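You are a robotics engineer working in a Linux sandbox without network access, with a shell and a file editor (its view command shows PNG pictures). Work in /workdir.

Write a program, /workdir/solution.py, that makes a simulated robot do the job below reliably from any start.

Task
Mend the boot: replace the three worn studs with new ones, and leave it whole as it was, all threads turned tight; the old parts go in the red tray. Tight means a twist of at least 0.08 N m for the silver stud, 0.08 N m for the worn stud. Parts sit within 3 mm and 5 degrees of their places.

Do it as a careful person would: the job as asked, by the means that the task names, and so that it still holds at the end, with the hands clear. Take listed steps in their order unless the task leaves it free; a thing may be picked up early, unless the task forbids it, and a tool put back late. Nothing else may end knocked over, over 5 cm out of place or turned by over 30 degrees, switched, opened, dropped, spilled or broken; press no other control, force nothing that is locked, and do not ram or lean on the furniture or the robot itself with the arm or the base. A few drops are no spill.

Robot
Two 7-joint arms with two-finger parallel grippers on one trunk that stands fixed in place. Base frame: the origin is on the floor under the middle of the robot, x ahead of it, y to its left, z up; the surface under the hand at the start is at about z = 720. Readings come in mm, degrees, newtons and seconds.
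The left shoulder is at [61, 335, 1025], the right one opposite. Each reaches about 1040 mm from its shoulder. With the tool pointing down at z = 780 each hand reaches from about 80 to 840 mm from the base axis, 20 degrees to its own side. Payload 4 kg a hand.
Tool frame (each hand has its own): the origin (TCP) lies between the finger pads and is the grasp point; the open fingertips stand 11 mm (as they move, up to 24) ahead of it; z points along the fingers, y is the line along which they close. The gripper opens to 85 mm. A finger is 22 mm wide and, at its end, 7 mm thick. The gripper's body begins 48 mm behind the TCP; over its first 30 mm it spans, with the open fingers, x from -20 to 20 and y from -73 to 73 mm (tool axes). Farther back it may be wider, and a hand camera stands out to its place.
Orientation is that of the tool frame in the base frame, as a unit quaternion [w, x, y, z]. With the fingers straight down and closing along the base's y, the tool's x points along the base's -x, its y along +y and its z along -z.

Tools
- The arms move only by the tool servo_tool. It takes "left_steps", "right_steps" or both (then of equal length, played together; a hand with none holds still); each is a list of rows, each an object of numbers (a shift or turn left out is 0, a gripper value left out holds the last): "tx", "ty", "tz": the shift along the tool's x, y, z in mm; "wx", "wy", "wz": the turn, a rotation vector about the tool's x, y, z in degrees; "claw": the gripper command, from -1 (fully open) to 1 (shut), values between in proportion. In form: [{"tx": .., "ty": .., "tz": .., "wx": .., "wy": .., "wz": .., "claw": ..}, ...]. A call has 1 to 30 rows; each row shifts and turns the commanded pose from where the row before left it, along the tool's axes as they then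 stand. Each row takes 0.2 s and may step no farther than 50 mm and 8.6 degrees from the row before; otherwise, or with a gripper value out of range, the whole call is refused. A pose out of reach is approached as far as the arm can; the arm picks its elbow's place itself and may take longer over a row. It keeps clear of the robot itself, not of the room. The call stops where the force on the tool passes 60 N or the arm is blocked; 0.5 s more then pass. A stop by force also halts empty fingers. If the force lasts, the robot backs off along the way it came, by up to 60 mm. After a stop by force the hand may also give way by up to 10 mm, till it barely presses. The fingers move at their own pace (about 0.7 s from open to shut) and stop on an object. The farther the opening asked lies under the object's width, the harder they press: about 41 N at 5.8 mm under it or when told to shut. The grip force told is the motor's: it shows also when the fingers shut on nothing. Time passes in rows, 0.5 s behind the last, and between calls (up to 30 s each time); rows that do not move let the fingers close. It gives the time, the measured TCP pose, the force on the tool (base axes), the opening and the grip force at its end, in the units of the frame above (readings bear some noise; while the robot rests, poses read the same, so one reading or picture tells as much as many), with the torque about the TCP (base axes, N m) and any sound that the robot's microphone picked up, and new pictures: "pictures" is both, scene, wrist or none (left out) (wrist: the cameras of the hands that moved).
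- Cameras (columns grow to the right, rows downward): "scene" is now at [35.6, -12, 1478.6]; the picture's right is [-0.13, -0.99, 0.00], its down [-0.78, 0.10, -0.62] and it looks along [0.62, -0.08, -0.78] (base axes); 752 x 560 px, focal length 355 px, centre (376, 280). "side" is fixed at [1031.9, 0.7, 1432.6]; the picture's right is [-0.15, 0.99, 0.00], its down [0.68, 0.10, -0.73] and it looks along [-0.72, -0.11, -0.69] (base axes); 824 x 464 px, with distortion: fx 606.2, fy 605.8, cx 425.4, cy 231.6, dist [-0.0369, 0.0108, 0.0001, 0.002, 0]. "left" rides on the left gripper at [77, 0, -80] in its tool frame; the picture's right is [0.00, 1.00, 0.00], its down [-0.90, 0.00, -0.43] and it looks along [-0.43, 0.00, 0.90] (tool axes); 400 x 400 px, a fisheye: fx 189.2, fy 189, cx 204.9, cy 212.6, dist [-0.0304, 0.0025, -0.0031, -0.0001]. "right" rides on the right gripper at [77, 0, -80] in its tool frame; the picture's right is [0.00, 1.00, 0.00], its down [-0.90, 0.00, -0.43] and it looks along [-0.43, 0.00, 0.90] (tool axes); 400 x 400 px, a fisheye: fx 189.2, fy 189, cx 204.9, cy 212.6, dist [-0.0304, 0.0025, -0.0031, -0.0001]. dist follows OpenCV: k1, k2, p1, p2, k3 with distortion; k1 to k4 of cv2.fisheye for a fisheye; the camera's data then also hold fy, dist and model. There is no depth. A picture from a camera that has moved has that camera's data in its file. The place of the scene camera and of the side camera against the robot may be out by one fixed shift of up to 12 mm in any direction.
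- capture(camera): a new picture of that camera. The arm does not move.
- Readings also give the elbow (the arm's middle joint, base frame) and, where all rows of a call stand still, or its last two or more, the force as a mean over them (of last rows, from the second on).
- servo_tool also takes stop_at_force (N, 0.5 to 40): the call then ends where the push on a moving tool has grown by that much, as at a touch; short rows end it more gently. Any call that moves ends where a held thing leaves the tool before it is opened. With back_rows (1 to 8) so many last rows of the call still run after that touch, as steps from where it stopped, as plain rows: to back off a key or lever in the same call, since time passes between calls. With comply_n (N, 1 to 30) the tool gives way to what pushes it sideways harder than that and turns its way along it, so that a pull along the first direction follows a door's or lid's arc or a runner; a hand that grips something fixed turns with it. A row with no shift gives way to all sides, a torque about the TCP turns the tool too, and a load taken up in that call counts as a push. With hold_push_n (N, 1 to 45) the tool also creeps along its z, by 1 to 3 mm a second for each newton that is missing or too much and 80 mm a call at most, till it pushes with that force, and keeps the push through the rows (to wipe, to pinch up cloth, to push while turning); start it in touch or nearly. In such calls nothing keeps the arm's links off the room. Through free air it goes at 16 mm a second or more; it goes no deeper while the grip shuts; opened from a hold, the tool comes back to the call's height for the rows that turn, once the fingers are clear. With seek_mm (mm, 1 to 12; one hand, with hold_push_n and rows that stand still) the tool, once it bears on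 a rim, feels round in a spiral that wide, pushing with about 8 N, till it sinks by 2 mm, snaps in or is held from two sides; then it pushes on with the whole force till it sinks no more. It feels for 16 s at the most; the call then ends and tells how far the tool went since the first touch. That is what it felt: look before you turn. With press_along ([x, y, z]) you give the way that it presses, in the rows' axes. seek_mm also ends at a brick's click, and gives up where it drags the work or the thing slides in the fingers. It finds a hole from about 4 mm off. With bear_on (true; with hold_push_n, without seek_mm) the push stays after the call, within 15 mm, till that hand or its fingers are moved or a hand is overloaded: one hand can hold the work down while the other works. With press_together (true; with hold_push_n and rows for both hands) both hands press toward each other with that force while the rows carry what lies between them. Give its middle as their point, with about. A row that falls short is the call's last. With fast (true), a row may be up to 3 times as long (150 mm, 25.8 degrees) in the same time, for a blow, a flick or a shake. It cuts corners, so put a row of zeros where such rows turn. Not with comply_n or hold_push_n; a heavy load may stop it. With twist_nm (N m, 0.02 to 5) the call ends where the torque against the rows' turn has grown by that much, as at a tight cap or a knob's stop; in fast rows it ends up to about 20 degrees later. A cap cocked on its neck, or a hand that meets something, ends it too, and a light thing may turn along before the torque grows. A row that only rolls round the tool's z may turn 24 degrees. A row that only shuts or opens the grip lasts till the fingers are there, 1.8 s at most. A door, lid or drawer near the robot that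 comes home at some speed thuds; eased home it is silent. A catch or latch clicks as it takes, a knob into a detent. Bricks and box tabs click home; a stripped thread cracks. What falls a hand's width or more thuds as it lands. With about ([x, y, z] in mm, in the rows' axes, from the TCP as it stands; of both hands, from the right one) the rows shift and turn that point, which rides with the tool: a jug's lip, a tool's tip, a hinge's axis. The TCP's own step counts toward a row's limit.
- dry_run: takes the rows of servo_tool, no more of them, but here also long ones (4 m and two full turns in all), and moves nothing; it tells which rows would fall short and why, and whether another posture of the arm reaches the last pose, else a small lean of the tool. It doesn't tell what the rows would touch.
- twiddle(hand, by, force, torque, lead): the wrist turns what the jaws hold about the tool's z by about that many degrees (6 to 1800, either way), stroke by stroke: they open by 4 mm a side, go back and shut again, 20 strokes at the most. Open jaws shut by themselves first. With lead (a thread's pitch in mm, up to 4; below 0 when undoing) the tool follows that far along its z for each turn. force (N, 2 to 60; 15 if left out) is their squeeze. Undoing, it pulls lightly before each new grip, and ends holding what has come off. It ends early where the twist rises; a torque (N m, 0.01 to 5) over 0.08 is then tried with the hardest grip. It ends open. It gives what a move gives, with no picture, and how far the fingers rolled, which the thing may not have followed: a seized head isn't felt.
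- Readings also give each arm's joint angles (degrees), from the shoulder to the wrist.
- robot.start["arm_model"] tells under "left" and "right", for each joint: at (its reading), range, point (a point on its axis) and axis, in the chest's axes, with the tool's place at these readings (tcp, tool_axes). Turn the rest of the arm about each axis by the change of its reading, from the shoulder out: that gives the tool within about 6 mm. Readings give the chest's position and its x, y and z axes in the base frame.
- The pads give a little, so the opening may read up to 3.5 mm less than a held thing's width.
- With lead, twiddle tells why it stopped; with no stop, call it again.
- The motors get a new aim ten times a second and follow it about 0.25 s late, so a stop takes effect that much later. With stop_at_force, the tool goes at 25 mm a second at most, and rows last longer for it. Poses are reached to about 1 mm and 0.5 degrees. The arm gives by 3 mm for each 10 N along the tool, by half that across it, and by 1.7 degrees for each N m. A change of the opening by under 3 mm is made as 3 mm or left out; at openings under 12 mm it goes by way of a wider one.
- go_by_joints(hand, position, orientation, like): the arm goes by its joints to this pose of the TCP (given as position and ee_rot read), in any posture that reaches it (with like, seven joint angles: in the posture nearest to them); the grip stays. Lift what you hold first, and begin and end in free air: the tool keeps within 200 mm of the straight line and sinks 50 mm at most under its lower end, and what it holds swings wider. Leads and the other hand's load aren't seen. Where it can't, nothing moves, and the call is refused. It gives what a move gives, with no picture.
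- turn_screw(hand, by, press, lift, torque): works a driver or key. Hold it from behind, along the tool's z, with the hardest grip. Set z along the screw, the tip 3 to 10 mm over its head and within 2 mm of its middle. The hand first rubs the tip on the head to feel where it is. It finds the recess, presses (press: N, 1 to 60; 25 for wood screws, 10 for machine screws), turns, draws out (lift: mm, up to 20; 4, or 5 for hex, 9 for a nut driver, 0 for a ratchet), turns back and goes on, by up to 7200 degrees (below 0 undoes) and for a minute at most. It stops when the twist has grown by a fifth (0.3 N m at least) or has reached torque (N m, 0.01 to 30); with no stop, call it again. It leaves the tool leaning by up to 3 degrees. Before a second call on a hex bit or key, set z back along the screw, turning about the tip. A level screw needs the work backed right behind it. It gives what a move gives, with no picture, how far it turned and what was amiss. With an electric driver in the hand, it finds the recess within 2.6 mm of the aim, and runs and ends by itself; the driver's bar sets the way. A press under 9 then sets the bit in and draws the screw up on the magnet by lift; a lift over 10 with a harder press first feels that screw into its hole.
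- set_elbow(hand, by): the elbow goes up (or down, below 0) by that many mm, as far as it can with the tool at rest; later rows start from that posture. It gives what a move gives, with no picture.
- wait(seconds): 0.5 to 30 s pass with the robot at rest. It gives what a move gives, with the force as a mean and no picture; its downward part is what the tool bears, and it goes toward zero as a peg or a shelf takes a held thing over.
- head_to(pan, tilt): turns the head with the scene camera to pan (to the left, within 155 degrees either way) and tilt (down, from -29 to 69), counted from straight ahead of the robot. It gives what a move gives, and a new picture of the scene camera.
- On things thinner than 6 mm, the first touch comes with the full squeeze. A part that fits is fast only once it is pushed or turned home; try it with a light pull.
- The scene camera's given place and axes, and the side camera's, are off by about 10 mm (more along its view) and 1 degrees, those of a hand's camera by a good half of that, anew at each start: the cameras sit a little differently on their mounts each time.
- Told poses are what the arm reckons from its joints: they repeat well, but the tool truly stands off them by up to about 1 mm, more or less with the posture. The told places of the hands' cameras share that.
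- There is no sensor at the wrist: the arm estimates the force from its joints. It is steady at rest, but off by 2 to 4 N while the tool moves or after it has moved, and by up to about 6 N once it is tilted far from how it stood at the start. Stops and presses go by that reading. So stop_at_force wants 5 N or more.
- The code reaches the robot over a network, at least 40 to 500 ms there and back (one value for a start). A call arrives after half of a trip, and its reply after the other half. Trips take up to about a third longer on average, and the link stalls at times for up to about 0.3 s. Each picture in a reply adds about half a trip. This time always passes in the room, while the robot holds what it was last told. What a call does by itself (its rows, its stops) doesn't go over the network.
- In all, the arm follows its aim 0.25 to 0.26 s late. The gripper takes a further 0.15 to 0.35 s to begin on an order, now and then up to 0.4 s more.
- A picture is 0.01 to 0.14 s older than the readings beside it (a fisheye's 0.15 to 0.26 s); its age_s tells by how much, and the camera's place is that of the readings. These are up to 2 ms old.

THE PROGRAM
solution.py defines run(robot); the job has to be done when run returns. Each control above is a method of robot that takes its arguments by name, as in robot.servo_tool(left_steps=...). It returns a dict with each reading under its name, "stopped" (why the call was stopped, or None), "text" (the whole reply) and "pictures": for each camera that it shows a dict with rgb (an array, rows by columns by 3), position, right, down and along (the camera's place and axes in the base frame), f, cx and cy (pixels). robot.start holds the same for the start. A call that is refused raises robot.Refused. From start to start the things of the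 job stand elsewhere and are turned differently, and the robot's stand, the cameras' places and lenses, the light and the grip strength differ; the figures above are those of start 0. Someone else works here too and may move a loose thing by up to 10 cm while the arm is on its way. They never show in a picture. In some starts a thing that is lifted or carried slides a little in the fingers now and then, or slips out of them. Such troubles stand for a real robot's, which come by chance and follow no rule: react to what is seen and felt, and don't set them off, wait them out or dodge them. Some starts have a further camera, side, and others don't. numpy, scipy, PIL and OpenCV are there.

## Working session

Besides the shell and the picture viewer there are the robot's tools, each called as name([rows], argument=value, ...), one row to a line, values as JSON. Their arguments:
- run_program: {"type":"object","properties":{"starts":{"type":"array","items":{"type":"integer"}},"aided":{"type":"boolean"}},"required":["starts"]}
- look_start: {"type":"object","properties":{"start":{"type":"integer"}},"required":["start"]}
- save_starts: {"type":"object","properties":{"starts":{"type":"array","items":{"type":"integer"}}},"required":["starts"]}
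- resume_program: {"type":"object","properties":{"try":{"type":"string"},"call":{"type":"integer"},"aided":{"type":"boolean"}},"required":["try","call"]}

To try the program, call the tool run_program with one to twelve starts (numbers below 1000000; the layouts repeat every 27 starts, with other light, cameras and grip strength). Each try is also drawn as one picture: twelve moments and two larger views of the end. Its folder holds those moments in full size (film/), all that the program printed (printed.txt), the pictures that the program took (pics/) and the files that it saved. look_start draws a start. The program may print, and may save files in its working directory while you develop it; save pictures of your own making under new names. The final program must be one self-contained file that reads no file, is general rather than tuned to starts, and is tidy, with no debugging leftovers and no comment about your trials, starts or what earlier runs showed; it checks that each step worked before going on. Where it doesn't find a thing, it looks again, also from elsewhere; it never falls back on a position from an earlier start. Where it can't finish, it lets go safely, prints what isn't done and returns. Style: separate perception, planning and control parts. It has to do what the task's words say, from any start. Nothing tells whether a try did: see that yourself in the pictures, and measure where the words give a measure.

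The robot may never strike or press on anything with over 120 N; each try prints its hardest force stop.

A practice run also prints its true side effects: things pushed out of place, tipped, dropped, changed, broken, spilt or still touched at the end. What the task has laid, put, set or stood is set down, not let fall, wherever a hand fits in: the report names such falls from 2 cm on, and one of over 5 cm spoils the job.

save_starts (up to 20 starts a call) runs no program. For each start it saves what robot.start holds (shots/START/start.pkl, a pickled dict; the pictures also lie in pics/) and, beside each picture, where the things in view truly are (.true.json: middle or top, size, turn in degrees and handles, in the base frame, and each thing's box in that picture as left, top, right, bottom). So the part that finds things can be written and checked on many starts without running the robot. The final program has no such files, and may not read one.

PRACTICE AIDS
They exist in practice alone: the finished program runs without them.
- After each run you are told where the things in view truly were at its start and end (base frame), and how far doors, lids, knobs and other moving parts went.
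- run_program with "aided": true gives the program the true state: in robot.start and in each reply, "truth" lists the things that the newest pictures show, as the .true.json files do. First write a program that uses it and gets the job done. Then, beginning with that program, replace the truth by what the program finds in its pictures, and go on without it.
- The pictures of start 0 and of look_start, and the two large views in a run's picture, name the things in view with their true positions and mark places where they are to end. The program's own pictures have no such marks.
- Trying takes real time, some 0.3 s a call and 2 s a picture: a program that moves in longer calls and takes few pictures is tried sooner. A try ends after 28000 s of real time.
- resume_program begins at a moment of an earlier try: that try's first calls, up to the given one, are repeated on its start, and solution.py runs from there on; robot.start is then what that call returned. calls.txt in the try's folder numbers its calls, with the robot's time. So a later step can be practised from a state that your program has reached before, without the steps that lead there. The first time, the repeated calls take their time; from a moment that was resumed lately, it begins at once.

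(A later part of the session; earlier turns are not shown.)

```bash
cd /workdir && cat src/22_boot.py src/24_stud.py src/26_search.py
```

```text
# ======================================================================================================
# Perception: the boot, the block and the tray
# ======================================================================================================

def sole_pattern(yaw, cell):
    """How bright the sole and its surroundings look from above, and the part of that image which counts."""
    size = 2 * math.ceil(165 / cell) + 1

    def pixels(outline):
        return Pose.flat(0, 0, 0, yaw)(outline)[:, :2] / cell + size // 2

    pattern = drawn((size, size), pixels(SOLE))
    reach = 2 * round(16 / cell) + 1
    counts = cv2.dilate(pattern, cv2.getStructuringElement(cv2.MORPH_ELLIPSE, (reach, reach)))
    drawn(None, pixels(box(*STRIPE)), 0.4, pattern)
    for socket in SOCKETS:
        drawn(None, pixels(socket + ring(9)), 0.4, pattern)
    return blur(pattern, 0.7), counts


def match_sole(view, z, xs, ys, yaws):
    """The best match of the sole in one picture: (score, pose)."""
    cell = xs[1] - xs[0]
    margin = math.ceil(165 / cell)
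    wide = [np.arange(-margin, len(values) + margin) * cell + values[0] for values in (xs, ys)]
    points = at_height(grid(*wide), z)
    shown = view.shows(points).astype(np.float32)
    blue = view.sample(view.rgb, points)[..., 2] * shown

    def summed(image, kernel):
        return cv2.matchTemplate(image, kernel, cv2.TM_CCORR)

    best = (0.0, None)
    for yaw in yaws:
        pattern, counts = sole_pattern(yaw, cell)
        pattern *= counts
        area = summed(shown, counts) + 1
        sum_blue, sum_pattern = summed(blue, counts), summed(shown, pattern)
        together = summed(blue, pattern) - sum_blue * sum_pattern / area
        spread_blue = summed(blue ** 2, counts) - sum_blue ** 2 / area
        spread_pattern = summed(shown, pattern ** 2) - sum_pattern ** 2 / area
        score = together / np.sqrt((np.abs(spread_blue) + 100 * area) * (np.abs(spread_pattern) + 1))
        score *= np.sqrt(area / counts.sum())
        row, column = np.unravel_index(score.argmax(), score.shape)
        if score[row, column] > best[0]:
            best = (float(score[row, column]), Pose.flat(xs[column], ys[row], z, yaw))
    return best


def search_boot(view, z):
    """Searches one picture for the boot anywhere within reach: (score, pose of its sole)."""
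    score, pose = match_sole(view, z, np.arange(300, 950, 6.0), np.arange(-750, 750, 6.0), range(0, 360, 8))
    for cell, turn in ((3.0, 2.0), (1.0, 0.5)):
        if pose is not None:
            steps = np.arange(-3, 4)
            score, pose = match_sole(view, z, pose.p[0] + cell * steps, pose.p[1] + cell * steps, pose.yaw + turn * steps)
    return score, pose


def dark_dots(view):
    """By what share each pixel is darker than its surroundings."""
    red = view.rgb[..., 0]
    around = cv2.medianBlur(red.astype(np.uint8), 19).astype(np.float32)
    return blur(np.clip(1 - (red + 5) / (around + 5), 0, 1) * (around > 30), 0.8) * view.layer(open_part)


def dot_at(view, place, radius, least=0.25):
    """The middle of the dark dot of this radius nearest to a place, in pixels; None if there is none."""
    size = radius / view.pixel_size(place)
    half = math.ceil(3 * size + 3)
    column, row = view.project(place).round().astype(int)
    window = np.s_[max(row - half, 0):row + half + 1, max(column - half, 0):column + half + 1]
    dots = view.layer(dark_dots)[window]
    if dots.shape != (2 * half + 1, 2 * half + 1):
        return None
    offsets = grid(*[np.arange(-half, half + 1)] * 2)
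    peak = np.unravel_index((dots * (length(offsets) < 2 * size + 1)).argmax(), dots.shape)
    labels, _ = ndimage.label(dots > 0.35 * dots[peak])
    blob = labels == labels[peak]
    if (dots[peak] < least or blob.sum() > 2.2 * math.pi * (size + 1) ** 2
            or not view.layer(open_part)[window][ndimage.binary_dilation(blob)].all()):
        return None
    weights = np.clip(dots / dots[peak] - 0.35, 0, 0.25) * blob
    return (column, row) + (offsets * weights[..., None]).sum((0, 1)) / weights.sum()


def ray_hit(view, pixel, near):
    """The place at the height of `near`, and close to it, that shows at a pixel."""
    fit = least_squares(lambda xy: view.project(at_height(xy, near[2])) - pixel, near[:2])
    return at_height(fit.x, near[2])


def empty_socket(views, place):
    """The middle of the empty socket near a place, or None if the pictures show none."""
    dots = [(view, dot_at(view, place, 3.0, least=0.6)) for view in views]
    hits = [ray_hit(view, pixel, place) for view, pixel in dots if pixel is not None]
    return np.mean(hits, axis=0) if len(hits) == len(views) and np.ptp(hits, axis=0).max() < 3 else None


def holes_in(view, block, search=24):
    """The block's holes in one picture: (places on the block, pixels)."""
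    shifts = at_height(grid(*[np.arange(-search, search + 1, 1.5)] * 2), 0).reshape(-1, 3)
    dots = cv2.dilate(view.layer(dark_dots), np.ones((3, 3)))
    scores = view.sample(dots, block(HOLES) + shifts[:, None]).sum(1) - 0.005 * length(shifts)
    found = [(hole, dot_at(view, block(hole) + shifts[scores.argmax()], 2.5)) for hole in HOLES]
    found = [pair for pair in found if pair[1] is not None]
    return tuple(map(np.array, zip(*found))) if len(found) >= 3 else None


def fit_block(views, guess, mount=None):
    """The block's pose from its holes and, unless it is given, the mount error of the camera that saw them."""
    sightings = [(view, holes_in(view, guess)) for view in views]
    sightings = [(view, *holes) for view, holes in sightings if holes]
    if len(sightings) < (3 if mount is None else 1):
        raise Trouble("the block's holes are not to be seen")

    def unpack(values):
        return Pose.flat(*values[:2], guess.p[2], values[2]), values[3:] if mount is None else mount

    def misses(values):
        block, error = unpack(values)
        pixels = []
        for view, holes, seen in sightings:
            view.remount(error)
            pixels.append((view.project(block(holes)) - seen).ravel())
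        return np.concatenate([*pixels, error * 0.3 / (6, 6, 6, 0.7, 0.7, 0.7)])

    fit = least_squares(misses, [*guess.p[:2], guess.yaw, *np.zeros(6 if mount is None else 0)], loss='cauchy', f_scale=0.7)
    if np.median(np.abs(misses(fit.x)[:-6])) > 1.2:
        raise Trouble("the dots seen do not fit the block's holes")
    return unpack(fit.x)
# ======================================================================================================
# Perception: studs
# ======================================================================================================

class Shape:
    """A stud's skin as patches (place, normal, area) and its edges as pieces (place, way, two normals)."""

    def __init__(self, kind):
        cone, wide, narrow = CONE[kind]
        self.top = HEX_HEIGHT + cone
        self.middle = np.array([0, 0, (self.top - PIN_LENGTH) / 2])
        patches, edges = [], []
        side = CORNERS / 2
        shares = (np.arange(6) + 0.5) / 6
        for angle in range(0, 360, 60):
            normal, along = level(angle), level(angle + 90)
            for share in shares:
                foot = FLATS / 2 * normal + (share - 0.5) * side * along
                patches += [(foot + z * HEX_HEIGHT * UP, normal, side * HEX_HEIGHT / 36) for z in shares]
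                edges += [(foot, along, normal, -UP), (foot + HEX_HEIGHT * UP, along, normal, UP),
                          (side * level(angle + 30) + share * HEX_HEIGHT * UP, UP, normal, level(angle + 60))]
        self.rounds = [(HEX_HEIGHT, self.top, wide, narrow), (0, -PIN_LENGTH, PIN_RADIUS, PIN_RADIUS)]
        for z0, z1, r0, r1 in self.rounds:
            count, end = round(3 * r0) + 2, np.sign(z1) * UP
            for out in at_height(ring(1, count), 0):
                normal = unit(out + (r0 - r1) / (z1 - z0) * UP)
                patches += [((r0 + s * (r1 - r0)) * out + (z0 + s * (z1 - z0)) * UP, normal,
                             math.pi * (r0 + r1) * abs(z1 - z0) / count / 6) for s in shares]
                for z, inner, outer in ((z0, r0, 8.9), (z1, 0, r1)):
                    steps = np.linspace(inner, outer, math.ceil((outer - inner) / 2) + 1)
                    patches += [((a + b) / 2 * out + z * UP, end, math.pi * (b * b - a * a) / count)
                                for a, b in zip(steps, steps[1:])]
                edges.append((r1 * out + z1 * UP, np.cross(UP, out), normal, end))
        self.places, self.normals, self.areas = map(np.array, zip(*patches))
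        self.edges = tuple(map(np.array, zip(*edges)))

    def outline(self, eye):
        """The pieces of edge, and of the round parts' sides, that an eye sees: (places, ways)."""
        places, ways, first, second = self.edges
        seen = np.maximum(((eye - places) * first).sum(1), ((eye - places) * second).sum(1)) > 0
        places, ways = [places[seen]], [ways[seen]]
        for (z0, z1, r0, r1), side in itertools.product(self.rounds, (-90, 90)):
            out = level(azimuth(eye) + side)
            start, end = r0 * out + z0 * UP, r1 * out + z1 * UP
            shares = np.arange(0.8, abs(z1 - z0), 1.5)[:, None] / abs(z1 - z0)
            places.append(start + shares * (end - start))
            ways.append(0 * shares + unit(end - start))
        places, ways = np.vstack(places), np.vstack(ways)
        seen = ~self.hidden(places, eye)
        return places[seen], ways[seen]

    @staticmethod
    def hidden(places, eye):
        """Which places lie behind the hexagon."""
        face = np.clip(places[:, 2], 0, HEX_HEIGHT)
        share = (face - places[:, 2]) / (eye[2] - places[:, 2] + 1e-9)
        return (share > 1e-6) & (length(places[:, :2] + share[:, None] * (eye - places)[:, :2]) < 9)


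SHAPES = {kind: Shape(kind) for kind in CONE}


@dataclass
class Stud:
    """A stud as it was seen; `pose` is None while only its place is known."""
    kind: str
    middle: np.ndarray
    pose: Pose = None
    score: float = 0.0

    @classmethod
    def at(cls, kind, pose, score=0.0):
        return cls(kind, pose(SHAPES[kind].middle), pose, score)

    @property
    def tilt(self):
        return angle_between(self.pose.z, UP)

    @property
    def heading(self):
        """The azimuth of its tip as it lies, or of a flat as it stands."""
        return azimuth(self.pose.R[:, 1]) - 90


def blueness(view):
    """Steel that mirrors the ceiling is bluer than wood, in any light."""
    return blur(np.log(view.rgb[..., 2] + 6) - np.log(view.rgb[..., 0] + 6), 0.6)


def darkness(view):
    return -blur(np.log(view.rgb.mean(2) + 6), 0.6)


def not_black(view):
    bright = blur(view.rgb.mean(2), 0.6)
    return np.clip((bright / np.percentile(bright[view.layer(open_part) > 0], 75) - 0.16) / 0.08, 0, 1)


def edge_field(view):
    """Edges as the cosine and sine of twice their normal's angle, scaled by their strength."""
    xx = xy = yy = 0
    for image, weight in ((view.layer(darkness), 1.0), (view.layer(blueness), 2.0)):
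        dx, dy = (cv2.Scharr(image, cv2.CV_32F, *order) * weight / 32 for order in ((1, 0), (0, 1)))
        xx, xy, yy = xx + dx * dx, xy + dx * dy, yy + dy * dy
    strength = np.sqrt(xx + yy) + 1e-6
    return np.dstack([xx - yy, 2 * xy]) * (view.layer(open_part) / strength / (strength + 0.08))[..., None]


class Evidence:
    """What one picture tells about a stud near a place.

    On wood a new stud shows by the faces that mirror the ceiling; a worn one, or any on the sole, is dark.
    """

    def __init__(self, view, kind, place, on_sole):
        self.view, self.shape, self.mirrors = view, SHAPES[kind], kind == 'new' and not on_sole
        image = view.layer(blueness if self.mirrors else darkness)

        def values(offsets):
            points = place + offsets.reshape(-1, 2) @ view.camera.R[:, :2].T
            return np.append(view.sample(image, points)[view.shows(points)], view.sample(image, place))

        ground = np.median(values(ring(22, 60)))
        contrast = max(np.percentile(values(grid(*[np.arange(-11, 12)] * 2)), 90 if self.mirrors else 70) - ground, 0.15)
        body = np.clip((image - ground) / contrast, 0, 1) * (view.layer(not_black) if self.mirrors else 1)
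        self.body = ((body - 0.45) * view.layer(open_part)).astype(np.float32)

    def score(self, pose, shifts=np.zeros((1, 3))):
        """How well a stud at this pose, moved by each of the shifts, explains the picture."""
        view, shape = self.view, self.shape
        eye = pose.local(view.camera.p)
        offsets = (view.project(pose.p + shifts) - view.project(pose.p))[:, None]
        toward = unit(eye - shape.places)
        facing = (toward * shape.normals).sum(1)
        weights = shape.areas * np.maximum(facing, 0) * ~shape.hidden(shape.places, eye)
        if self.mirrors:
            weights *= np.clip((2 * facing[:, None] * shape.normals - toward) @ pose.R[2] / 0.4 + 0.6, 0, 1)
        used = weights > 0.02
        body = lookup(self.body, view.project(pose(shape.places[used])) + offsets) @ weights[used]
        places, ways = shape.outline(eye)
        pixels = view.project(pose(places))
        steps = view.project(pose(places + 0.5 * ways)) - pixels
        doubled = 2 * np.arctan2(steps[:, 1], steps[:, 0])
        weights = -np.c_[np.cos(doubled), np.sin(doubled)] * length(steps)[:, None] * view.pixel_size(pose.p) * 3
        return (body + 1.5 * (lookup(view.layer(edge_field), pixels + offsets) * weights).sum((1, 2))) / 100


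def resting(kind, place, heading, tilt, ground, sunk=False):
    """The pose of a stud with its middle over a place, resting on the ground or sunk into a hole in it."""
    shape = SHAPES[kind]
    R = spin(heading * UP) @ spin([0, tilt, 0])
    lowest = 0 if sunk else (shape.edges[0] @ R[2]).min()
    return Pose(at_height(place[:2] - (R @ shape.middle)[:2], ground - lowest), R)


class StudFit:
    """Fits the pose of a stud near a place to pictures. With `sunk` it stands in a hole, `lift` short of its seat."""
    RESTING_TILTS = (91, 111, 35, 0, 180)

    def __init__(self, views, kind, place, bench, sunk=False, lift=0.0):
        self.kind, self.place, self.sunk = kind, place, sunk
        self.ground = bench.height_at(place) + lift
        self.evidence = [Evidence(view, kind, place, self.ground >= bench.boot.p[2]) for view in views]

    def search(self, reach=7.5):
        """The stud that best explains the pictures, of all the ways it may rest."""
        shifts = at_height(grid(*[np.arange(-reach, reach + 0.1, 1.5)] * 2), 0).reshape(-1, 3)
        guesses = []
        for tilt in (0,) if self.sunk else self.RESTING_TILTS:
            for heading in range(0, 60 if tilt % 180 == 0 else 360, 15):
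                pose = resting(self.kind, self.place, heading, tilt, self.ground, self.sunk)
                scores = sum(evidence.score(pose, shifts) for evidence in self.evidence)
                guesses.append((scores.max(), *(self.place + shifts[scores.argmax()])[:2], heading, tilt))
        return max((self.polish(*guess[1:]) for guess in sorted(guesses)[-3:]), key=lambda stud: stud.score)

    def follow(self, stud):
        """The stud as it lies now, given that it has kept its tilt and has hardly moved."""
        return self.polish(*stud.middle[:2], stud.heading, stud.tilt, keep_tilt=True)

    def polish(self, x, y, heading, tilt, keep_tilt=False):
        def pose_of(values):
            dx, dy, turn, tip, lift = np.r_[values, 0, 0][:5]
            return resting(self.kind, np.array([x + dx, y + dy]), heading + 6 * turn, tilt + 6 * tip,
                           self.ground + lift, self.sunk)

        def cost(values):
            pose = pose_of(values)
            straying = 0.02 * (values[3:] ** 2).sum() + max(length(values[:2]) - 4, 0)
            return straying - np.mean([evidence.score(pose)[0] for evidence in self.evidence])

        count = 3 if keep_tilt or tilt % 180 == 0 else 5
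        simplex = np.vstack([np.zeros(count), np.eye(count)]) - 0.15
        best = minimize(cost, simplex[0], method='Nelder-Mead', options=dict(initial_simplex=simplex, xatol=0.08, fatol=0.002))
        return Stud.at(self.kind, pose_of(best.x), -best.fun)
# ======================================================================================================
# Perception: searching the bench
# ======================================================================================================

def redness(view):
    image = blur(np.log(view.rgb[..., 0] + 6) - np.log(view.rgb[..., 1] + 6), 0.6)
    return image - np.median(image[view.layer(open_part) > 0])


def small_spots(image):
    disc = cv2.getStructuringElement(cv2.MORPH_ELLIPSE, (17, 17))
    return blur(cv2.morphologyEx(blur(image, 1.0), cv2.MORPH_TOPHAT, disc), 1.5)


def grey_spots(view):
    return small_spots(view.layer(blueness)) * cv2.erode(view.layer(not_black), np.ones((3, 3)))


def dark_spots(view):
    return small_spots(view.layer(darkness))


def past_boot(view, boot, points):
    """Which points the view shows without the boot in between."""
    sole = drawn((200, 400), SOLE * (1.04, 1.15) + (200, 100))
    free = view.shows(points)
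    for z in boot.p[2] - np.array([0, 40, 80]):
        share = np.maximum((z - points[..., 2:]) / (view.camera.p[2] - points[..., 2:]), 0)
        crossing = boot.local(points + share * (view.camera.p - points))[..., :2] + (200, 100)
        free &= (lookup(sole, crossing) < 0.5) | (share[..., 0] == 0)
    return free


def bench_grid(bench, cell, border=130):
    """Places on and round the board, in rows and columns along the block's axes."""
    x, y, half_x, half_y = BOARD
    return bench.block(grid(np.arange(x - half_x - border, x + half_x + border, cell),
                            np.arange(y - half_y - border, y + half_y + border, cell)))


def spot_studs(views, bench, kind):
    """Places where a loose stud of this kind may lie, the likeliest first: (strength, place)."""
    cell = 3.0
    places = bench_grid(bench, cell)
    heights = np.full(places.shape[:2], bench.table, np.float32)
    for outline, top in bench.surfaces():
        drawn(None, (bench.block.local(outline) - bench.block.local(places[0, 0]))[:, :2] / cell, top, heights)
    places[..., 2] = heights + 11
    dark = (heights > bench.boot.p[2] - 1) | (kind == 'worn')
    total = weight = 0
    for view in views:
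        weights = past_boot(view, bench.boot, places) * (1.6 / view.pixel_size(places)).clip(max=1.2) ** 4
        total += weights * np.where(dark, 0.4 * view.sample(view.layer(dark_spots), places),
                                    view.sample(view.layer(grey_spots), places))
        weight += weights
    strength = total / (weight + 0.25)
    peaks = (strength == ndimage.maximum_filter(strength, 9)) & (strength > 0.05)
    spots = [(value * bench.likelihood(place), place - 2.5 * UP) for value, place in zip(strength[peaks], places[peaks])]
    return sorted(spots, key=lambda spot: -spot[0])


def find_studs(views, bench, kind, white, count=8):
    """The loose studs of this kind that the pictures may show, the likeliest first."""
    found = []
    for strength, place in spot_studs(views, bench, kind)[:count]:
        clear = [view for view in views if past_boot(view, bench.boot, place + at_height(ring(10, 6), 0)).all()]
        if clear and strength > 0.02:
            nearest = sorted(clear, key=lambda view: view.pixel_size(place))[:3]
            stud = StudFit(nearest, kind, place, bench).search(4.5)
            if stud.score > 0.5 and kind_by_colour(nearest, stud, white) == kind:
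                found.append((strength * min(stud.score, 1.2), stud))
    return [stud for _, stud in sorted(found, key=lambda pair: -pair[0])]


def sole_white(views, boot):
    """The blueness that white has in this camera's pictures."""
    bare = boot(np.vstack([grid(np.arange(50, 80, 5), np.arange(-12, 13, 6)).reshape(-1, 2),
                           grid(np.arange(-130, -85, 5), [-3, 3]).reshape(-1, 2)]))
    return np.median(np.concatenate([view.sample(view.layer(blueness), bare)[view.shows(bare)] for view in views]))


def kind_by_colour(views, stud, white):
    """'new' for a grey thing, 'worn' for a brown one and None for any other, going by its bluest part."""
    values = []
    for view in views:
        points = stud.middle + np.vstack([ring(radius) for radius in (2, 3.5, 5, 6)]) @ view.camera.R[:, :2].T
        lit = view.sample(view.layer(not_black), points) > 0.5
        values.append(np.percentile(view.sample(view.layer(blueness), points[lit] if lit.sum() > 10 else points), 80))
    blue = max(values) - white
    return 'new' if -0.18 < blue < 0.2 else 'worn' if -0.45 < blue <= -0.18 else None


def find_tray(views, bench):
    """The pose of the red tray's underside, or None if the pictures do not show all of it."""
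    cell = 1.5
    places = at_height(bench_grid(bench, cell), bench.table + BOARD_TOP + TRAY_RIM)
    red = seen = 0
    for view in views:
        weights = past_boot(view, bench.boot, places) / view.pixel_size(places) ** 4
        red += weights * (view.sample(view.layer(redness), places) > 0.35)
        seen += weights
    labels, count = ndimage.label(ndimage.binary_opening(ndimage.binary_fill_holes(red > 0.8 * seen), iterations=2))
    for label in range(1, count + 1):
        middle, size, yaw = cv2.minAreaRect(places[labels == label][:, :2].astype(np.float32))
        excess = np.sort(size)[::-1] - 2 * np.array(TRAY_HALF)
        if -9 < excess.min() and excess.max() < 18:
            return Pose.flat(*middle, bench.height_under_tray(middle), yaw + 90 * (size[1] > size[0]))
    return None


def tray_contents(view, tray):
    """The places of the things that lie in the tray, or None if the tray is not where it was."""
    cell = 1.0
    places = tray(at_height(grid(*[np.arange(-half + 8, half - 7, cell) for half in TRAY_HALF]), TRAY_FLOOR + 8))
    shown, red = view.shows(places), view.sample(view.layer(redness), places)
    if shown.mean() < 0.25 or (red[shown] > 0.25).mean() < 0.6:
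        return None
    things = ndimage.binary_opening(shown & (red < 0.5 * np.median(red[shown])), iterations=3)
    labels, count = ndimage.label(things)
    found = []
    for label in range(1, count + 1):
        blob = places[labels == label]
        blob = blob[np.argsort(blob @ np.linalg.svd(blob - blob.mean(0), full_matrices=False)[2][0])]
        found += [part.mean(0) for part in np.array_split(blob, max(1, round(len(blob) * cell ** 2 / 330)))]
    return found


def brownness(views, boot, white):
    """For each socket, how much browner than the sole the stud in it looks."""
    total = weight = 0
    studs = boot(SOCKETS)[:, None] + at_height(ring(3.5, 8), 11)
    for view in views:
        weights = view.shows(studs).all(1) / view.pixel_size(studs[:, 0]) ** 2
        total += weights * (white - view.sample(view.layer(blueness), studs).mean(1))
        weight += weights
    return total / (weight + 1e-6)
```

```bash
cd /workdir && cat dev/hook_log.py dev/hook_trace.py dev/rep.py dev/synth.py dev/ed.py; ls dev runs | head -120
```

```text
# ---- dev only: logging wrapper
import pickle, traceback, time
import builtins
_out = []
def note(*a): _out.append(' '.join(str(v) for v in a))
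class Spy:
    def __init__(s, robot):
        s._r = robot; s.start = robot.start; s.Refused = robot.Refused; s.log = []; s.tag = ''; s.last = dict(robot.start); s.verbose = True
    def __getattr__(s, name):
        f = getattr(s._r, name)
        def call(**k):
            o = f(**k)
            s.last.update({a: b for a, b in o.items() if a not in ('pictures', 'truth', 'text')})
            for cam, pic in (o.get('pictures') or {}).items():
                s.log.append(dict(tag=s.tag, cam=cam, pic=pic, truth=o.get('truth'), state={a: b for a, b in s.last.items() if a.startswith(('left', 'right', 'time'))}))
            if s.verbose and name != 'capture':
                h = k.get('hand') or ('left' if 'left_steps' in k else 'right')
                note('  .', name[:5], h[0], len(k.get(h + '_steps', [])), {a: b for a, b in k.items() if 'steps' not in a and a != 'hand'} or '', 't', o.get('time_s'), o.get(h + '_position'), 'F', o.get(h + '_ft_force'), 'Mz', (o.get(h + '_moment') or [0] * 3)[2], 'g', o.get(h + '_finger_gap'), 'J', [round(v) for v in o.get(h + '_joint angles', [])], (o['stopped'] or '')[:110], o.get('sound') or '')
            return o
        return call
    def save(s): pickle.dump(s.log, open('log.pkl', 'wb')); open('trace.txt', 'w').write('\n'.join(_out) + '\n')
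def _traced(owner, name, show=None):
    f = getattr(owner, name) if owner else globals()[name]
    def g(*a, **k):
        if owner is Job and name not in ('go', 'look_from', 'look_round'): note('>>', name, *[x for x in a[1:] if isinstance(x, (int, str))]); SPY.tag = name
        elif owner is None and not show: note(' >', name)
        try: r = f(*a, **k)
        except Trouble as t: note('!!', name, t); raise
        if show: note('  =', name, show(r, *a))
        return r
    if owner: setattr(owner, name, g)
    else: globals()[name] = g
def _st(s, *a): return s and f'{s.kind} {s.middle.round(1)} h{wrap(s.heading):.0f} t{s.tilt:.0f} s{s.score:.2f}'
def _po(p): return f'{p.p.round(1)} f{swing_and_facing(p.R)[1]:.0f} lean{angle_between(p.z, -UP):.0f}'
for n in [n for n in vars(Job) if callable(getattr(Job, n)) and n not in ('__init__', 'go', 'look_from', 'look_round', 'strain', 'chores', 'next_of', 'best_arm', 'socket', 'is_rejected', 'overview', 'place_bench', 'note_socket', 'gripped', 'turning_at', 'use', 'park', 'first_looks')]: _traced(Job, n)
for n in ('stand_in_hole', 'unscrew', 'start_thread', 'descend'): _traced(None, n)
_traced(None, 'tighten', lambda r, *a: r); _traced(None, 'seated', lambda r, *a: r); _traced(None, 'touch_down', lambda r, *a: round(r, 1))
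_traced(StudFit, 'follow', _st); _traced(None, 'plan_turning', lambda r, *a: r)
_f = Job.examine
def _ex(s, *a, **k):
    r = _f(s, *a, **k); note('  = examine', _st(r)); return r
Job.examine = _ex
_s = StudFit.search
def _se(s, *a, **k):
    r = _s(s, *a, **k)
    if a != (4.5,) or s.sunk: note('  = search', 'sunk' * s.sunk, _st(r))
    return r
StudFit.search = _se
_traced(None, 'find_studs', lambda r, *a: [_st(s) for s in r]); _traced(None, 'plan_pick', lambda r, *a: (_po(r[0]), r[1])); _traced(None, 'plan_laying', lambda r, *a: _po(r))
_traced(None, 'plan_drop', lambda r, *a: _po(r)); _traced(None, 'plan_standing', lambda r, *a: _po(r[0])); _traced(None, 'find_tray', lambda r, *a: r and (r.p.round(1), round(r.yaw)))
_traced(None, 'tray_contents', lambda r, *a: r and np.round(r).tolist()); _traced(None, 'empty_socket', lambda r, v, p: r is not None and (r.round(1), (r - p).round(1)))
_traced(None, 'fit_block', lambda r, *a: (r[0].p.round(1), round(r[0].yaw, 1), r[1].round(1))); _traced(None, 'search_boot', lambda r, *a: (round(r[0], 2), r[1] and r[1].p.round(1)))
_traced(None, 'brownness', lambda r, *a: r.round(2))
_traced(None, 'comes_free', lambda r, *a: r)
def _inhand(arm, why):
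    if not arm.holding or 'truth' not in SPY.start: return
    tag = SPY.tag; SPY.tag = 'held ' + why
    o = arm.robot.capture(camera=arm.side); SPY.tag = tag
    S = [t for t in o.get('truth') or [] if t['name'] in ('silver stud', 'worn stud')]
    t = min(S, key=lambda t: length(np.array(t['centre']) - arm.pose.p), default=None)
    note('  = held', why, t and (arm.pose.local(np.array(t['centre'])).round(1), t['tilt']), 'thought', arm.load and (arm.load.middle.round(1), round(angle_between(arm.pose.R @ arm.load.pose.z, UP))))
_g = Job.gripped
def _gr(s, stud): _g(s, stud); _inhand(s.arm, 'grip')
Job.gripped = _gr
_tr = Arm.travel
def _trav(s, *a, **k): _tr(s, *a, **k); _inhand(s, 'travel')
Arm.travel = _trav
_run = run
def run(robot):
    global SPY
    SPY = Spy(robot)
    try: _run(SPY)
    except Exception: t = traceback.format_exc(); note(t); print(t[-500:])
    finally: SPY.save()
import glob,sys,re
for f in sorted(glob.glob(f'/workdir/runs/{sys.argv[1]}_start*/trace.txt')):
    L=open(f).read().split('\n'); t=0; out=[]; prev=''
    for l in L:
        m=re.search(r' t (\d+)\.\d ',l)
        if m: t=m.group(1)
        if l.startswith('!!') and not prev.startswith('!!'): out.append(f'{t}:{l[3:70]}')
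        if l.startswith('  = tighten'): out.append(f'{t}:T{float(l.split()[2]):.0f}')
        if 'Traceback' in l: out.append('CRASH')
        prev=l
    print(f.split('/')[3],t,' | '.join(out)[:900])
import json,glob,pickle
from lib import *
def layout(n):
    T={}
    for f in glob.glob(f'/workdir/shots/{n}/**/*.true.json',recursive=True):
        j=json.load(open(f)); j=j if isinstance(j,list) else j.get('things',j)
        for t in j: T[t['name'],tuple(t.get('centre',t.get('top',[])))]=t
    T=list(T.values())
    b=[t for t in T if 'boot' in t['name']]
    seated=[t for t in T if 'stud' in t['name'] and 'centre' in t and t['centre'][2]>850]
    yaw=seated[0]['yaw']
    if b: boot=Pose.flat(*b[0]['centre'][:2],852,yaw)
    else:
        R=spin(yaw*UP)[:2,:2]; best=None
        for s in SOCKETS:
            c=np.array(seated[0]['centre'][:2])-R@s; P=c+SOCKETS@R.T
            e=sum(apart(P,t['centre']).min() for t in seated)
            if best is None or e<best[0]: best=(e,c)
        boot=Pose.flat(*best[1],852,yaw)
    tr=[t for t in T if t['name']=='stud tray']
    tray=tr and Pose.flat(*tr[0]['top'][:2],729,tr[0]['yaw']) or None
    bench=Bench(720,boot,boot*Pose.flat(*BLOCK_FROM_BOOT,BLOCK_TOP-SOLE_TOP,0),tray)
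    studs=[t for t in T if t['name']=='silver stud' and t['centre'][2]<800]
    return bench,studs
LK={'right':Linkage((64,-332,1025)),'left':Linkage((64,332,1025))}
def mk(bench,xy,heading,tilt=91,kind='new'):
    xy=np.array(xy,float); return Stud.at(kind,resting(kind,xy,heading,tilt,bench.height_at(xy)))
def sub(f,a,b,n=1):
    f='/workdir/src/'+f if not f.startswith('/') else f
    s=open(f).read(); assert s.count(a)>=1,(f,a); assert n==0 or s.count(a)==1,('many',f,a); open(f,'w').write(s.replace(a,b))
def between(f,a,b,new):
    f='/workdir/src/'+f if not f.startswith('/') else f
    s=open(f).read(); i=s.index(a); j=s.index(b,i) if b else len(s); open(f,'w').write(s[:i]+new+s[j:])
dev:
base.py
cal0.py
cam.py
d16.py
data.py
ed.py
hook_data.py
hook_log.py
hook_trace.py
lib.py
mont.py
rep.py
synth.py
t_boot0.py
t_cal.py
t_kind.py
t_pick.py
t_search.py
t_sock.py
t_sock2.py
t_stud.py
t_tray.py
x_reach.py

runs:
003_start0
004_start0
005_start0
006_start0
007_start0
008_start0
009_start0
010_start0
011_start0
012_start18
012_start4
013_start18
013_start4
014_start10
014_start29
014_start30
014_start34
014_start36
014_start38
014_start41
014_start42
014_start44
014_start47
015_start0
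015_start3
015_start7
016_start0
016_start3
016_start55
016_start56
016_start58
016_start59
016_start60
016_start69
016_start7
017_start69
018_start69
019_start0
019_start3
019_start56
019_start58
019_start59
019_start60
019_start64
019_start69
019_start7
019_start70
```

```bash
cd /workdir && python dev/rep.py 019; awk '/ t 12[0-9][0-9]\./{f=1} f' runs/019_start58/trace.txt | cut -c1-230 | head -150
```

```text
019_start0 1872 451:T1328 | 839:T1360 | 1077:touch_down the hand touched something too early | 1116:touch_down the hand touched something too early | 1155:touch_down the hand touched something too early | 1347:T1360 | 1424:pick the fingers shut to 0 mm, which is not a stud | 1502:pick the fingers shut to 0 mm, which is not a stud | 1574:still_there the stud is no longer where it was | 1633:clear_stray the worn stud is not where it was seen | 1694:clear_stray the worn stud is not where it was seen | 1781:pick the fingers shut to 0 mm, which is not a stud | 1863:pick the fingers shut to 0 mm, which is not a stud
019_start3 1178 416:T1360 | 784:T1329 | 1142:T1359
019_start56 1191 425:T1359 | 779:T1359 | 1157:T1359
019_start58 1526 409:T1360 | 764:bring_new the stud slipped out of the fingers | 867:touch_down the hand found nothing to touch | 1175:T1451 | 1221:still_there the stud is no longer where it was | 1294:touch_down the hand found nothing to touch | 1330:touch_down the hand found nothing to touch | 1366:touch_down the hand found nothing to touch | 1403:touch_down the hand found nothing to touch | 1440:touch_down the hand found nothing to touch | 1476:touch_down the hand found nothing to touch | 1485:survey the stud slipped out of the fingers | 1512:stand_new_stud no new stud is to be seen
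019_start59 1242 445:T1360 | 835:T1356 | 1208:T1359
019_start60 1359 449:T1352 | 461:pick there is no room for the hand at the next pose | 875:T1360 | 887:pick there is no room for the hand at the next pose | 1323:T1352
019_start64 1228 101:lay_on_block the stud slipped out of the fingers | 479:T1360 | 498:plan_pick there is no room to grip the stud | 927:T1360 | 946:plan_pick there is no room to grip the stud | 981:examine there is no room for the hand at the next pose | 1014:examine there is no room for the hand at the next pose | 1047:examine there is no room for the hand at the next pose | 1080:examine there is no room for the hand at the next pose | 1113:examine there is no room for the hand at the next pose | 1146:examine there is no room for the hand at the next pose | 1179:examine there is no room for the hand at the next pose | 1213:examine there is no room for the hand at the next pose
019_start69 1295 421:T1360 | 767:T1358 | 1259:T1539
019_start7 1377 87:examine_new the new stud is not where it was seen | 471:T1360 | 831:T1358 | 1341:T1538
019_start70 1200 411:T1356 | 802:T1359 | 1169:T1361
  . servo l 13  t 1200.1 [540.1, -109.6, 827.3] F [-0.8, 0.4, -0.2] Mz -0.08 g 35.6 J [29, 63, -39, 52, 36, 74, 105]  
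  = fit_block (array([ 514.4, -114.6,  742. ]), -90.1, array([-0.7,  1.3,  3.9,  0.2, -0. ,  0.2]))
>> examine_new
>> examine new
  . servo l 22  t 1205.7 [789.7, 130.0, 800.8] F [0.0, -1.7, -1.0] Mz -0.07 g 35.6 J [10, 75, -31, 24, 31, 76, 98]  
  . servo l 21  t 1210.8 [761.5, 77.9, 799.6] F [-0.6, -1.0, 0.2] Mz 0.07 g 35.6 J [16, 74, -20, 25, 20, 76, -4]  
  . servo l 18  t 1215.3 [749.9, 56.6, 849.2] F [-0.5, -1.6, -0.5] Mz -0.05 g 35.6 J [20, 67, -9, 29, 8, 76, -104]  
  = search  new [765.5  76.4 738.3] h-62 t93 s1.34
  = examine new [765.5  76.4 738.3] h-62 t93 s1.34
>> pick
  = plan_pick ('[761.7  77.1 758.4] f28 lean7', np.float64(36.331769764290925))
  . servo l 13  t 1221.9 [761.6, 77.3, 787.5] F [0.0, -1.0, 0.6] Mz 0.09 g 35.6 J [14, 73, -16, 28, 11, 72, -49]  
>> still_there
  = follow new [762.6  79.  738.6] h-134 t93 s-0.34
!! still_there the stud is no longer where it was
!! pick the stud is no longer where it was
!! stand_new_stud the stud is no longer where it was
!! advance the stud is no longer where it was
  . servo l 2 {'stop_at_force': 15} t 1224.3 [761.8, 77.0, 818.7] F [0.2, -1.1, -0.5] Mz 0.0 g 35.6 J [15, 72, -16, 26, 11, 76, -49]  
>> recover 4
  . servo l 7  t 1226.3 [761.6, 76.5, 981.7] F [-0.2, -0.8, 0.1] Mz -0.01 g 35.6 J [14, 58, -20, 27, 13, 81, -50]  
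  . go_by l 0 {'position': [448.46592, 520.22348, 1020.0], 'orientation': [0.0, 0.975577224394438, 0.2196567304747221, 0.0], 'like': [-25.377743861349163, 18.265309426767235, -0.0, 89.28366456535288, -0.0, 72.45102600809015, -2.47
>> survey
  . servo l 15  t 1234.3 [578.6, 74.6, 975.4] F [0.3, -1.2, -0.9] Mz 0.03 g 84.8 J [15, 25, -15, 94, 12, 37, -9]  
  . servo l 8  t 1237.1 [719.4, 217.2, 925.9] F [-0.4, -2.1, -1.0] Mz -0.01 g 84.8 J [4, 39, -9, 80, 10, 37, -7]  
  . servo l 7  t 1239.4 [723.9, 33.7, 926.0] F [0.2, -1.0, -0.2] Mz 0.01 g 84.8 J [19, 46, -11, 65, 12, 44, -7]  
  . servo l 7  t 1241.6 [706.2, -152.3, 925.7] F [0.2, -0.7, -1.4] Mz 0.1 g 84.8 J [33, 60, -13, 36, 13, 60, -4]  
  . servo l 8  t 1244.1 [467.9, -150.2, 926.0] F [0.6, -1.1, 0.7] Mz -0.17 g 84.8 J [39, 35, -16, 88, 17, 34, -13]  
  . servo l 8  t 1246.5 [447.7, 53.3, 931.0] F [0.7, -1.6, -1.3] Mz 0.04 g 84.8 J [23, 20, -16, 111, 11, 32, -9]  
  . servo l 7  t 1248.8 [433.0, 229.1, 932.4] F [-0.7, -1.0, -2.0] Mz 0.16 g 84.8 J [6, 9, -10, 124, 3, 30, -2]  
  = search_boot (0.84, array([664.,  33., 853.]))
  = fit_block (array([ 514.1, -115. ,  742. ]), -90.2, array([-0.7,  1.3,  3.9,  0.2, -0. ,  0.2]))
  = find_tray (array([512. ,  70.8, 730. ]), 127)
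  = find_studs ['new [748.2 167.9 739.9] h169 t36 s1.20']
>> advance 4
>> stand_new_stud
>> examine_new
>> examine new
  . servo l 17  t 1260.7 [748.0, 168.3, 825.2] F [-0.2, -0.4, -0.5] Mz -0.06 g 36.0 J [15, 70, 7, 27, -7, 83, -58]  
  . servo l 10  t 1263.5 [747.6, 167.8, 825.5] F [0.5, -0.4, -0.3] Mz 0.02 g 36.0 J [13, 70, 0, 27, 1, 83, 0]  
  . servo l 22  t 1268.8 [758.0, 190.9, 800.5] F [0.4, -0.5, -1.1] Mz -0.01 g 36.0 J [9, 73, -13, 26, 12, 82, 99]  
  = search  new [744.3 167.2 738.5] h-15 t91 s1.23
  = examine new [744.3 167.2 738.5] h-15 t91 s1.23
>> pick
  = plan_pick ('[746.4 169.1 758.2] f-15 lean7', np.float64(33.60000000000002))
  . servo l 23  t 1277.2 [746.5, 168.8, 788.6] F [-0.4, -0.1, -0.7] Mz -0.14 g 32.8 J [9, 72, -5, 30, -2, 79, 5]  
>> still_there
  = follow new [744.6 167.4 738.5] h-18 t91 s1.32
 > descend
  . servo l 7 {'stop_at_force': 14} t 1279.4 [746.3, 169.1, 761.7] F [0.1, -0.9, 1.3] Mz 0.0 g 32.8 J [9, 73, -5, 31, -2, 76, 5]  
  . servo l 2  t 1280.4 [746.5, 169.1, 761.0] F [-0.5, -0.7, 1.6] Mz -0.02 g 32.8 J [9, 73, -5, 31, -2, 76, 5]  
  . servo l 2  t 1281.4 [746.4, 169.1, 758.5] F [0.6, 0.4, 0.6] Mz -0.07 g 32.8 J [9, 74, -5, 31, -2, 76, 5]  
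  . servo l 1  t 1282.8 [746.3, 169.1, 758.4] F [0.6, 0.5, 0.7] Mz -0.09 g 19.2 J [9, 74, -5, 31, -2, 76, 5]  
  = held grip (array([-0.5,  0.8, 20.7]), 92) thought (array([-1.4,  0. , 20.1]), 91)
>> lay_on_block
  = plan_laying [ 514.4 -141.   771.1] f-70 lean1
  . servo l 24  t 1288.8 [514.6, -140.9, 796.3] F [-0.1, -1.5, -1.3] Mz -0.02 g 16.8 J [41, 61, -11, 54, 10, 65, 18]  
  = held travel (array([ 0.6,  0.9, 13.3]), 91) thought (array([-1.4,  0. , 20.1]), 90)
  . servo l 4 {'stop_at_force': 12} t 1290.3 [514.2, -140.6, 781.7] F [1.2, -0.4, 0.8] Mz 0.04 g 16.8 J [41, 62, -11, 55, 11, 64, 18]  
  . servo l 17 {'stop_at_force': 6.0} t 1294.4 [514.4, -140.8, 765.6] F [-1.0, -1.3, 0.3] Mz -0.04 g 16.8 J [41, 63, -11, 55, 11, 62, 18]  
!! touch_down the hand found nothing to touch
!! lay_on_block the hand found nothing to touch
!! stand_new_stud the hand found nothing to touch
!! advance the hand found nothing to touch
  . servo l 2 {'stop_at_force': 15} t 1296.4 [514.7, -141.4, 795.2] F [-0.7, 0.0, -2.0] Mz -0.02 g 16.8 J [41, 61, -11, 54, 10, 65, 18]  
>> recover 4
>> survey
  . servo l 10  t 1299.1 [579.4, 76.1, 975.0] F [-0.3, -1.3, -1.4] Mz -0.04 g 16.8 J [22, 24, -6, 95, 3, 36, -1]  
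  = held travel (array([-0.5,  0.6, 14.1]), 66) thought (array([-1.4,  0. , 20.1]), 66)
  . servo l 8  t 1301.7 [720.4, 217.1, 925.4] F [-0.3, -0.5, -0.3] Mz 0.07 g 16.8 J [9, 38, -1, 80, 0, 37, 1]  
  = held travel (array([-1.4,  0.3, 14.1]), 66) thought (array([-1.4,  0. , 20.1]), 66)
  . servo l 7  t 1304.1 [725.1, 33.2, 926.0] F [-1.0, -0.7, -0.6] Mz 0.08 g 16.8 J [22, 46, -3, 65, 3, 44, -1]  
  = held travel (array([-1.5,  0.3, 13.7]), 66) thought (array([-1.4,  0. , 20.1]), 66)
  . servo l 7  t 1306.5 [707.5, -152.9, 926.1] F [0.9, 0.1, -1.0] Mz -0.02 g 16.8 J [36, 60, -4, 36, 4, 59, -1]  
  = held travel (array([-1.4,  0.4, 13.8]), 66) thought (array([-1.4,  0. , 20.1]), 66)
  . servo l 8  t 1309.2 [467.9, -150.8, 925.6] F [0.5, -0.8, 0.3] Mz 0.06 g 16.8 J [45, 34, -7, 88, 7, 33, -5]  
  = held travel (array([-0.6,  0.3, 13.6]), 66) thought (array([-1.4,  0. , 20.1]), 66)
  . servo l 8  t 1311.8 [448.1, 52.7, 930.5] F [0.5, -2.0, 0.2] Mz 0.1 g 16.8 J [31, 19, -5, 111, 4, 31, -3]  
  = held travel (array([-2. ,  0.3, 13.6]), 72) thought (array([-1.4,  0. , 20.1]), 72)
  . servo l 7  t 1314.2 [432.4, 228.7, 931.6] F [0.3, -1.2, -0.6] Mz 0.03 g 16.8 J [16, 9, 1, 124, -1, 30, 2]  
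  = held travel (array([-1.2,  0.9, 13.9]), 74) thought (array([-1.4,  0. , 20.1]), 74)
  = search_boot (0.84, array([664.,  33., 853.]))
  = fit_block (array([ 514.6, -114.7,  742. ]), -90.1, array([-0.7,  1.3,  3.9,  0.2, -0. ,  0.2]))
  = find_tray (array([510.3,  72.5, 730. ]), 127)
  = find_studs []
>> advance 4
>> stand_new_stud
>> lay_on_block
  = plan_laying [ 514.9 -140.7  771.1] f-70 lean1
  . servo l 13  t 1325.1 [515.0, -140.2, 795.7] F [-0.9, -0.4, 0.1] Mz -0.06 g 16.8 J [41, 60, -12, 55, 10, 64, 18]  
  = held travel (array([-0.9,  0.8, 13.7]), 90) thought (array([-1.4,  0. , 20.1]), 90)
  . servo l 4 {'stop_at_force': 12} t 1326.6 [515.5, -140.3, 781.8] F [-0.6, -0.7, 1.3] Mz -0.04 g 16.8 J [41, 62, -11, 55, 11, 64, 18]  
  . servo l 17 {'stop_at_force': 6.0} t 1330.6 [515.8, -140.7, 765.4] F [0.6, -1.2, 1.3] Mz -0.06 g 16.8 J [41, 63, -11, 55, 11, 62, 18]  
!! touch_down the hand found nothing to touch
!! lay_on_block the hand found nothing to touch
!! stand_new_stud the hand found nothing to touch
!! advance the hand found nothing to touch
  . servo l 2 {'stop_at_force': 15} t 1332.7 [515.7, -141.4, 795.0] F [0.5, -0.4, -2.1] Mz -0.13 g 16.8 J [41, 61, -11, 54, 11, 65, 19]  
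>> recover 4
>> survey
  . servo l 10  t 1335.3 [578.1, 76.0, 975.6] F [-0.6, -0.5, -0.6] Mz 0.08 g 16.8 J [23, 24, -4, 95, 2, 36, -1]  
  = held travel (array([-1.7, -0. , 14.2]), 66) thought (array([-1.4,  0. , 20.1]), 66)
  . servo l 8  t 1337.9 [720.6, 217.6, 925.5] F [-1.4, -1.2, -1.4] Mz 0.04 g 16.8 J [10, 38, 1, 80, -1, 37, 2]  
  = held travel (array([-1.5,  0.8, 14.2]), 66) thought (array([-1.4,  0. , 20.1]), 66)
  . servo l 7  t 1340.3 [724.9, 34.5, 925.9] F [0.5, 0.1, -1.3] Mz -0.02 g 16.8 J [23, 46, -2, 65, 1, 44, 0]  
  = held travel (array([-1.1,  0.5, 13.7]), 66) thought (array([-1.4,  0. , 20.1]), 66)
  . servo l 7  t 1342.8 [706.8, -152.5, 925.5] F [-0.5, -1.2, -0.9] Mz 0.07 g 16.8 J [36, 60, -3, 36, 3, 59, -1]  
  = held travel (array([-0.8,  0.2, 14.5]), 66) thought (array([-1.4,  0. , 20.1]), 66)
  . servo l 8  t 1345.4 [468.2, -150.2, 925.2] F [0.3, -0.2, -0.5] Mz -0.11 g 16.8 J [46, 34, -6, 88, 6, 33, -4]  
  = held travel (array([-1.3,  0.3, 14. ]), 66) thought (array([-1.4,  0. , 20.1]), 66)
  . servo l 8  t 1348.1 [448.5, 53.5, 930.4] F [0.5, -1.5, -1.2] Mz 0.02 g 16.8 J [32, 19, -4, 111, 3, 31, -2]  
  = held travel (array([-1.1,  0.6, 13.8]), 72) thought (array([-1.4,  0. , 20.1]), 72)
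  . servo l 7  t 1350.5 [432.5, 228.4, 931.8] F [0.1, -0.9, -0.7] Mz 0.11 g 16.8 J [17, 9, 3, 124, -1, 30, 2]  
  = held travel (array([-1.4,  0.7, 14. ]), 74) thought (array([-1.4,  0. , 20.1]), 74)
  = search_boot (0.84, array([665.,  33., 853.]))
  = fit_block (array([ 514.7, -114.9,  742. ]), -90.0, array([-0.7,  1.3,  3.9,  0.2, -0. ,  0.2]))
  = find_tray (array([510.8,  72.5, 730. ]), 127)
  = find_studs []
>> advance 4
>> stand_new_stud
>> lay_on_block
  = plan_laying [ 515.  -140.9  771.1] f-70 lean1
  . servo l 13  t 1360.8 [516.2, -140.8, 796.3] F [-0.8, -0.3, -0.3] Mz -0.03 g 16.8 J [42, 60, -10, 55, 9, 64, 19]  
  = held travel (array([-1.5,  0.9, 14.3]), 90) thought (array([-1.4,  0. , 20.1]), 90)
  . servo l 4 {'stop_at_force': 12} t 1362.4 [515.0, -140.4, 781.6] F [-0.8, -1.2, 1.2] Mz 0.03 g 16.8 J [42, 62, -10, 55, 10, 64, 19]  
  . servo l 17 {'stop_at_force': 6.0} t 1366.4 [515.2, -140.8, 765.6] F [-0.9, -0.1, -0.7] Mz 0.1 g 16.8 J [42, 63, -10, 55, 10, 62, 19]  
!! touch_down the hand found nothing to touch
!! lay_on_block the hand found nothing to touch
!! stand_new_stud the hand found nothing to touch
!! advance the hand found nothing to touch
  . servo l 2 {'stop_at_force': 15} t 1368.4 [515.4, -141.1, 795.0] F [-0.1, -0.8, -2.2] Mz 0.03 g 16.8 J [42, 61, -10, 54, 9, 65, 19]  
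>> recover 4
>> survey
  . servo l 10  t 1371.1 [580.5, 75.9, 975.5] F [-0.6, -0.3, -0.7] Mz 0.14 g 16.8 J [24, 24, -2, 94, 1, 36, 0]  
  = held travel (array([-4.5,  0.1, 13.9]), 66) thought (array([-1.4,  0. , 20.1]), 66)
  . servo l 8  t 1373.7 [720.6, 217.3, 924.6] F [-0.5, -2.2, -0.1] Mz 0.12 g 16.8 J [10, 38, 2, 80, -3, 36, 3]  
  = held travel (array([-3.4,  0.8, 13.4]), 66) thought (array([-1.4,  0. , 20.1]), 66)
  . servo l 7  t 1376.1 [724.9, 33.8, 925.8] F [0.2, 0.2, -0.1] Mz -0.07 g 16.8 J [24, 46, 0, 65, 0, 44, 1]  
  = held travel (array([-3.5,  0.7, 13.6]), 66) thought (array([-1.4,  0. , 20.1]), 66)
  . servo l 7  t 1378.5 [707.0, -152.6, 925.7] F [0.0, -1.4, -0.4] Mz -0.01 g 16.8 J [36, 60, -2, 36, 2, 59, 0]  
  = held travel (array([-4.3,  0.5, 13.1]), 66) thought (array([-1.4,  0. , 20.1]), 66)
  . servo l 8  t 1381.2 [468.5, -149.6, 926.0] F [0.2, -0.5, -0.8] Mz -0.06 g 16.8 J [46, 34, -5, 88, 5, 33, -3]  
  = held travel (array([-3.3,  0.3, 13.9]), 66) thought (array([-1.4,  0. , 20.1]), 66)
  . servo l 8  t 1383.9 [448.5, 53.8, 930.7] F [0.1, -1.3, -0.9] Mz 0.03 g 16.8 J [32, 19, -3, 111, 2, 32, 0]  
  = held travel (array([-3.9,  0.3, 14.2]), 72) thought (array([-1.4,  0. , 20.1]), 72)
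  . servo l 7  t 1386.4 [433.3, 228.2, 932.3] F [-0.3, -1.5, -1.9] Mz -0.01 g 16.8 J [18, 9, 4, 124, -2, 30, 3]  
  = held travel (array([-4.5,  0.3, 13.6]), 74) thought (array([-1.4,  0. , 20.1]), 74)
  = search_boot (0.84, array([664.,  33., 853.]))
  = fit_block (array([ 514.7, -114.9,  742. ]), -90.1, array([-0.7,  1.3,  3.9,  0.2, -0. ,  0.2]))
  = find_tray (array([510.6,  72.3, 730. ]), 128)
```

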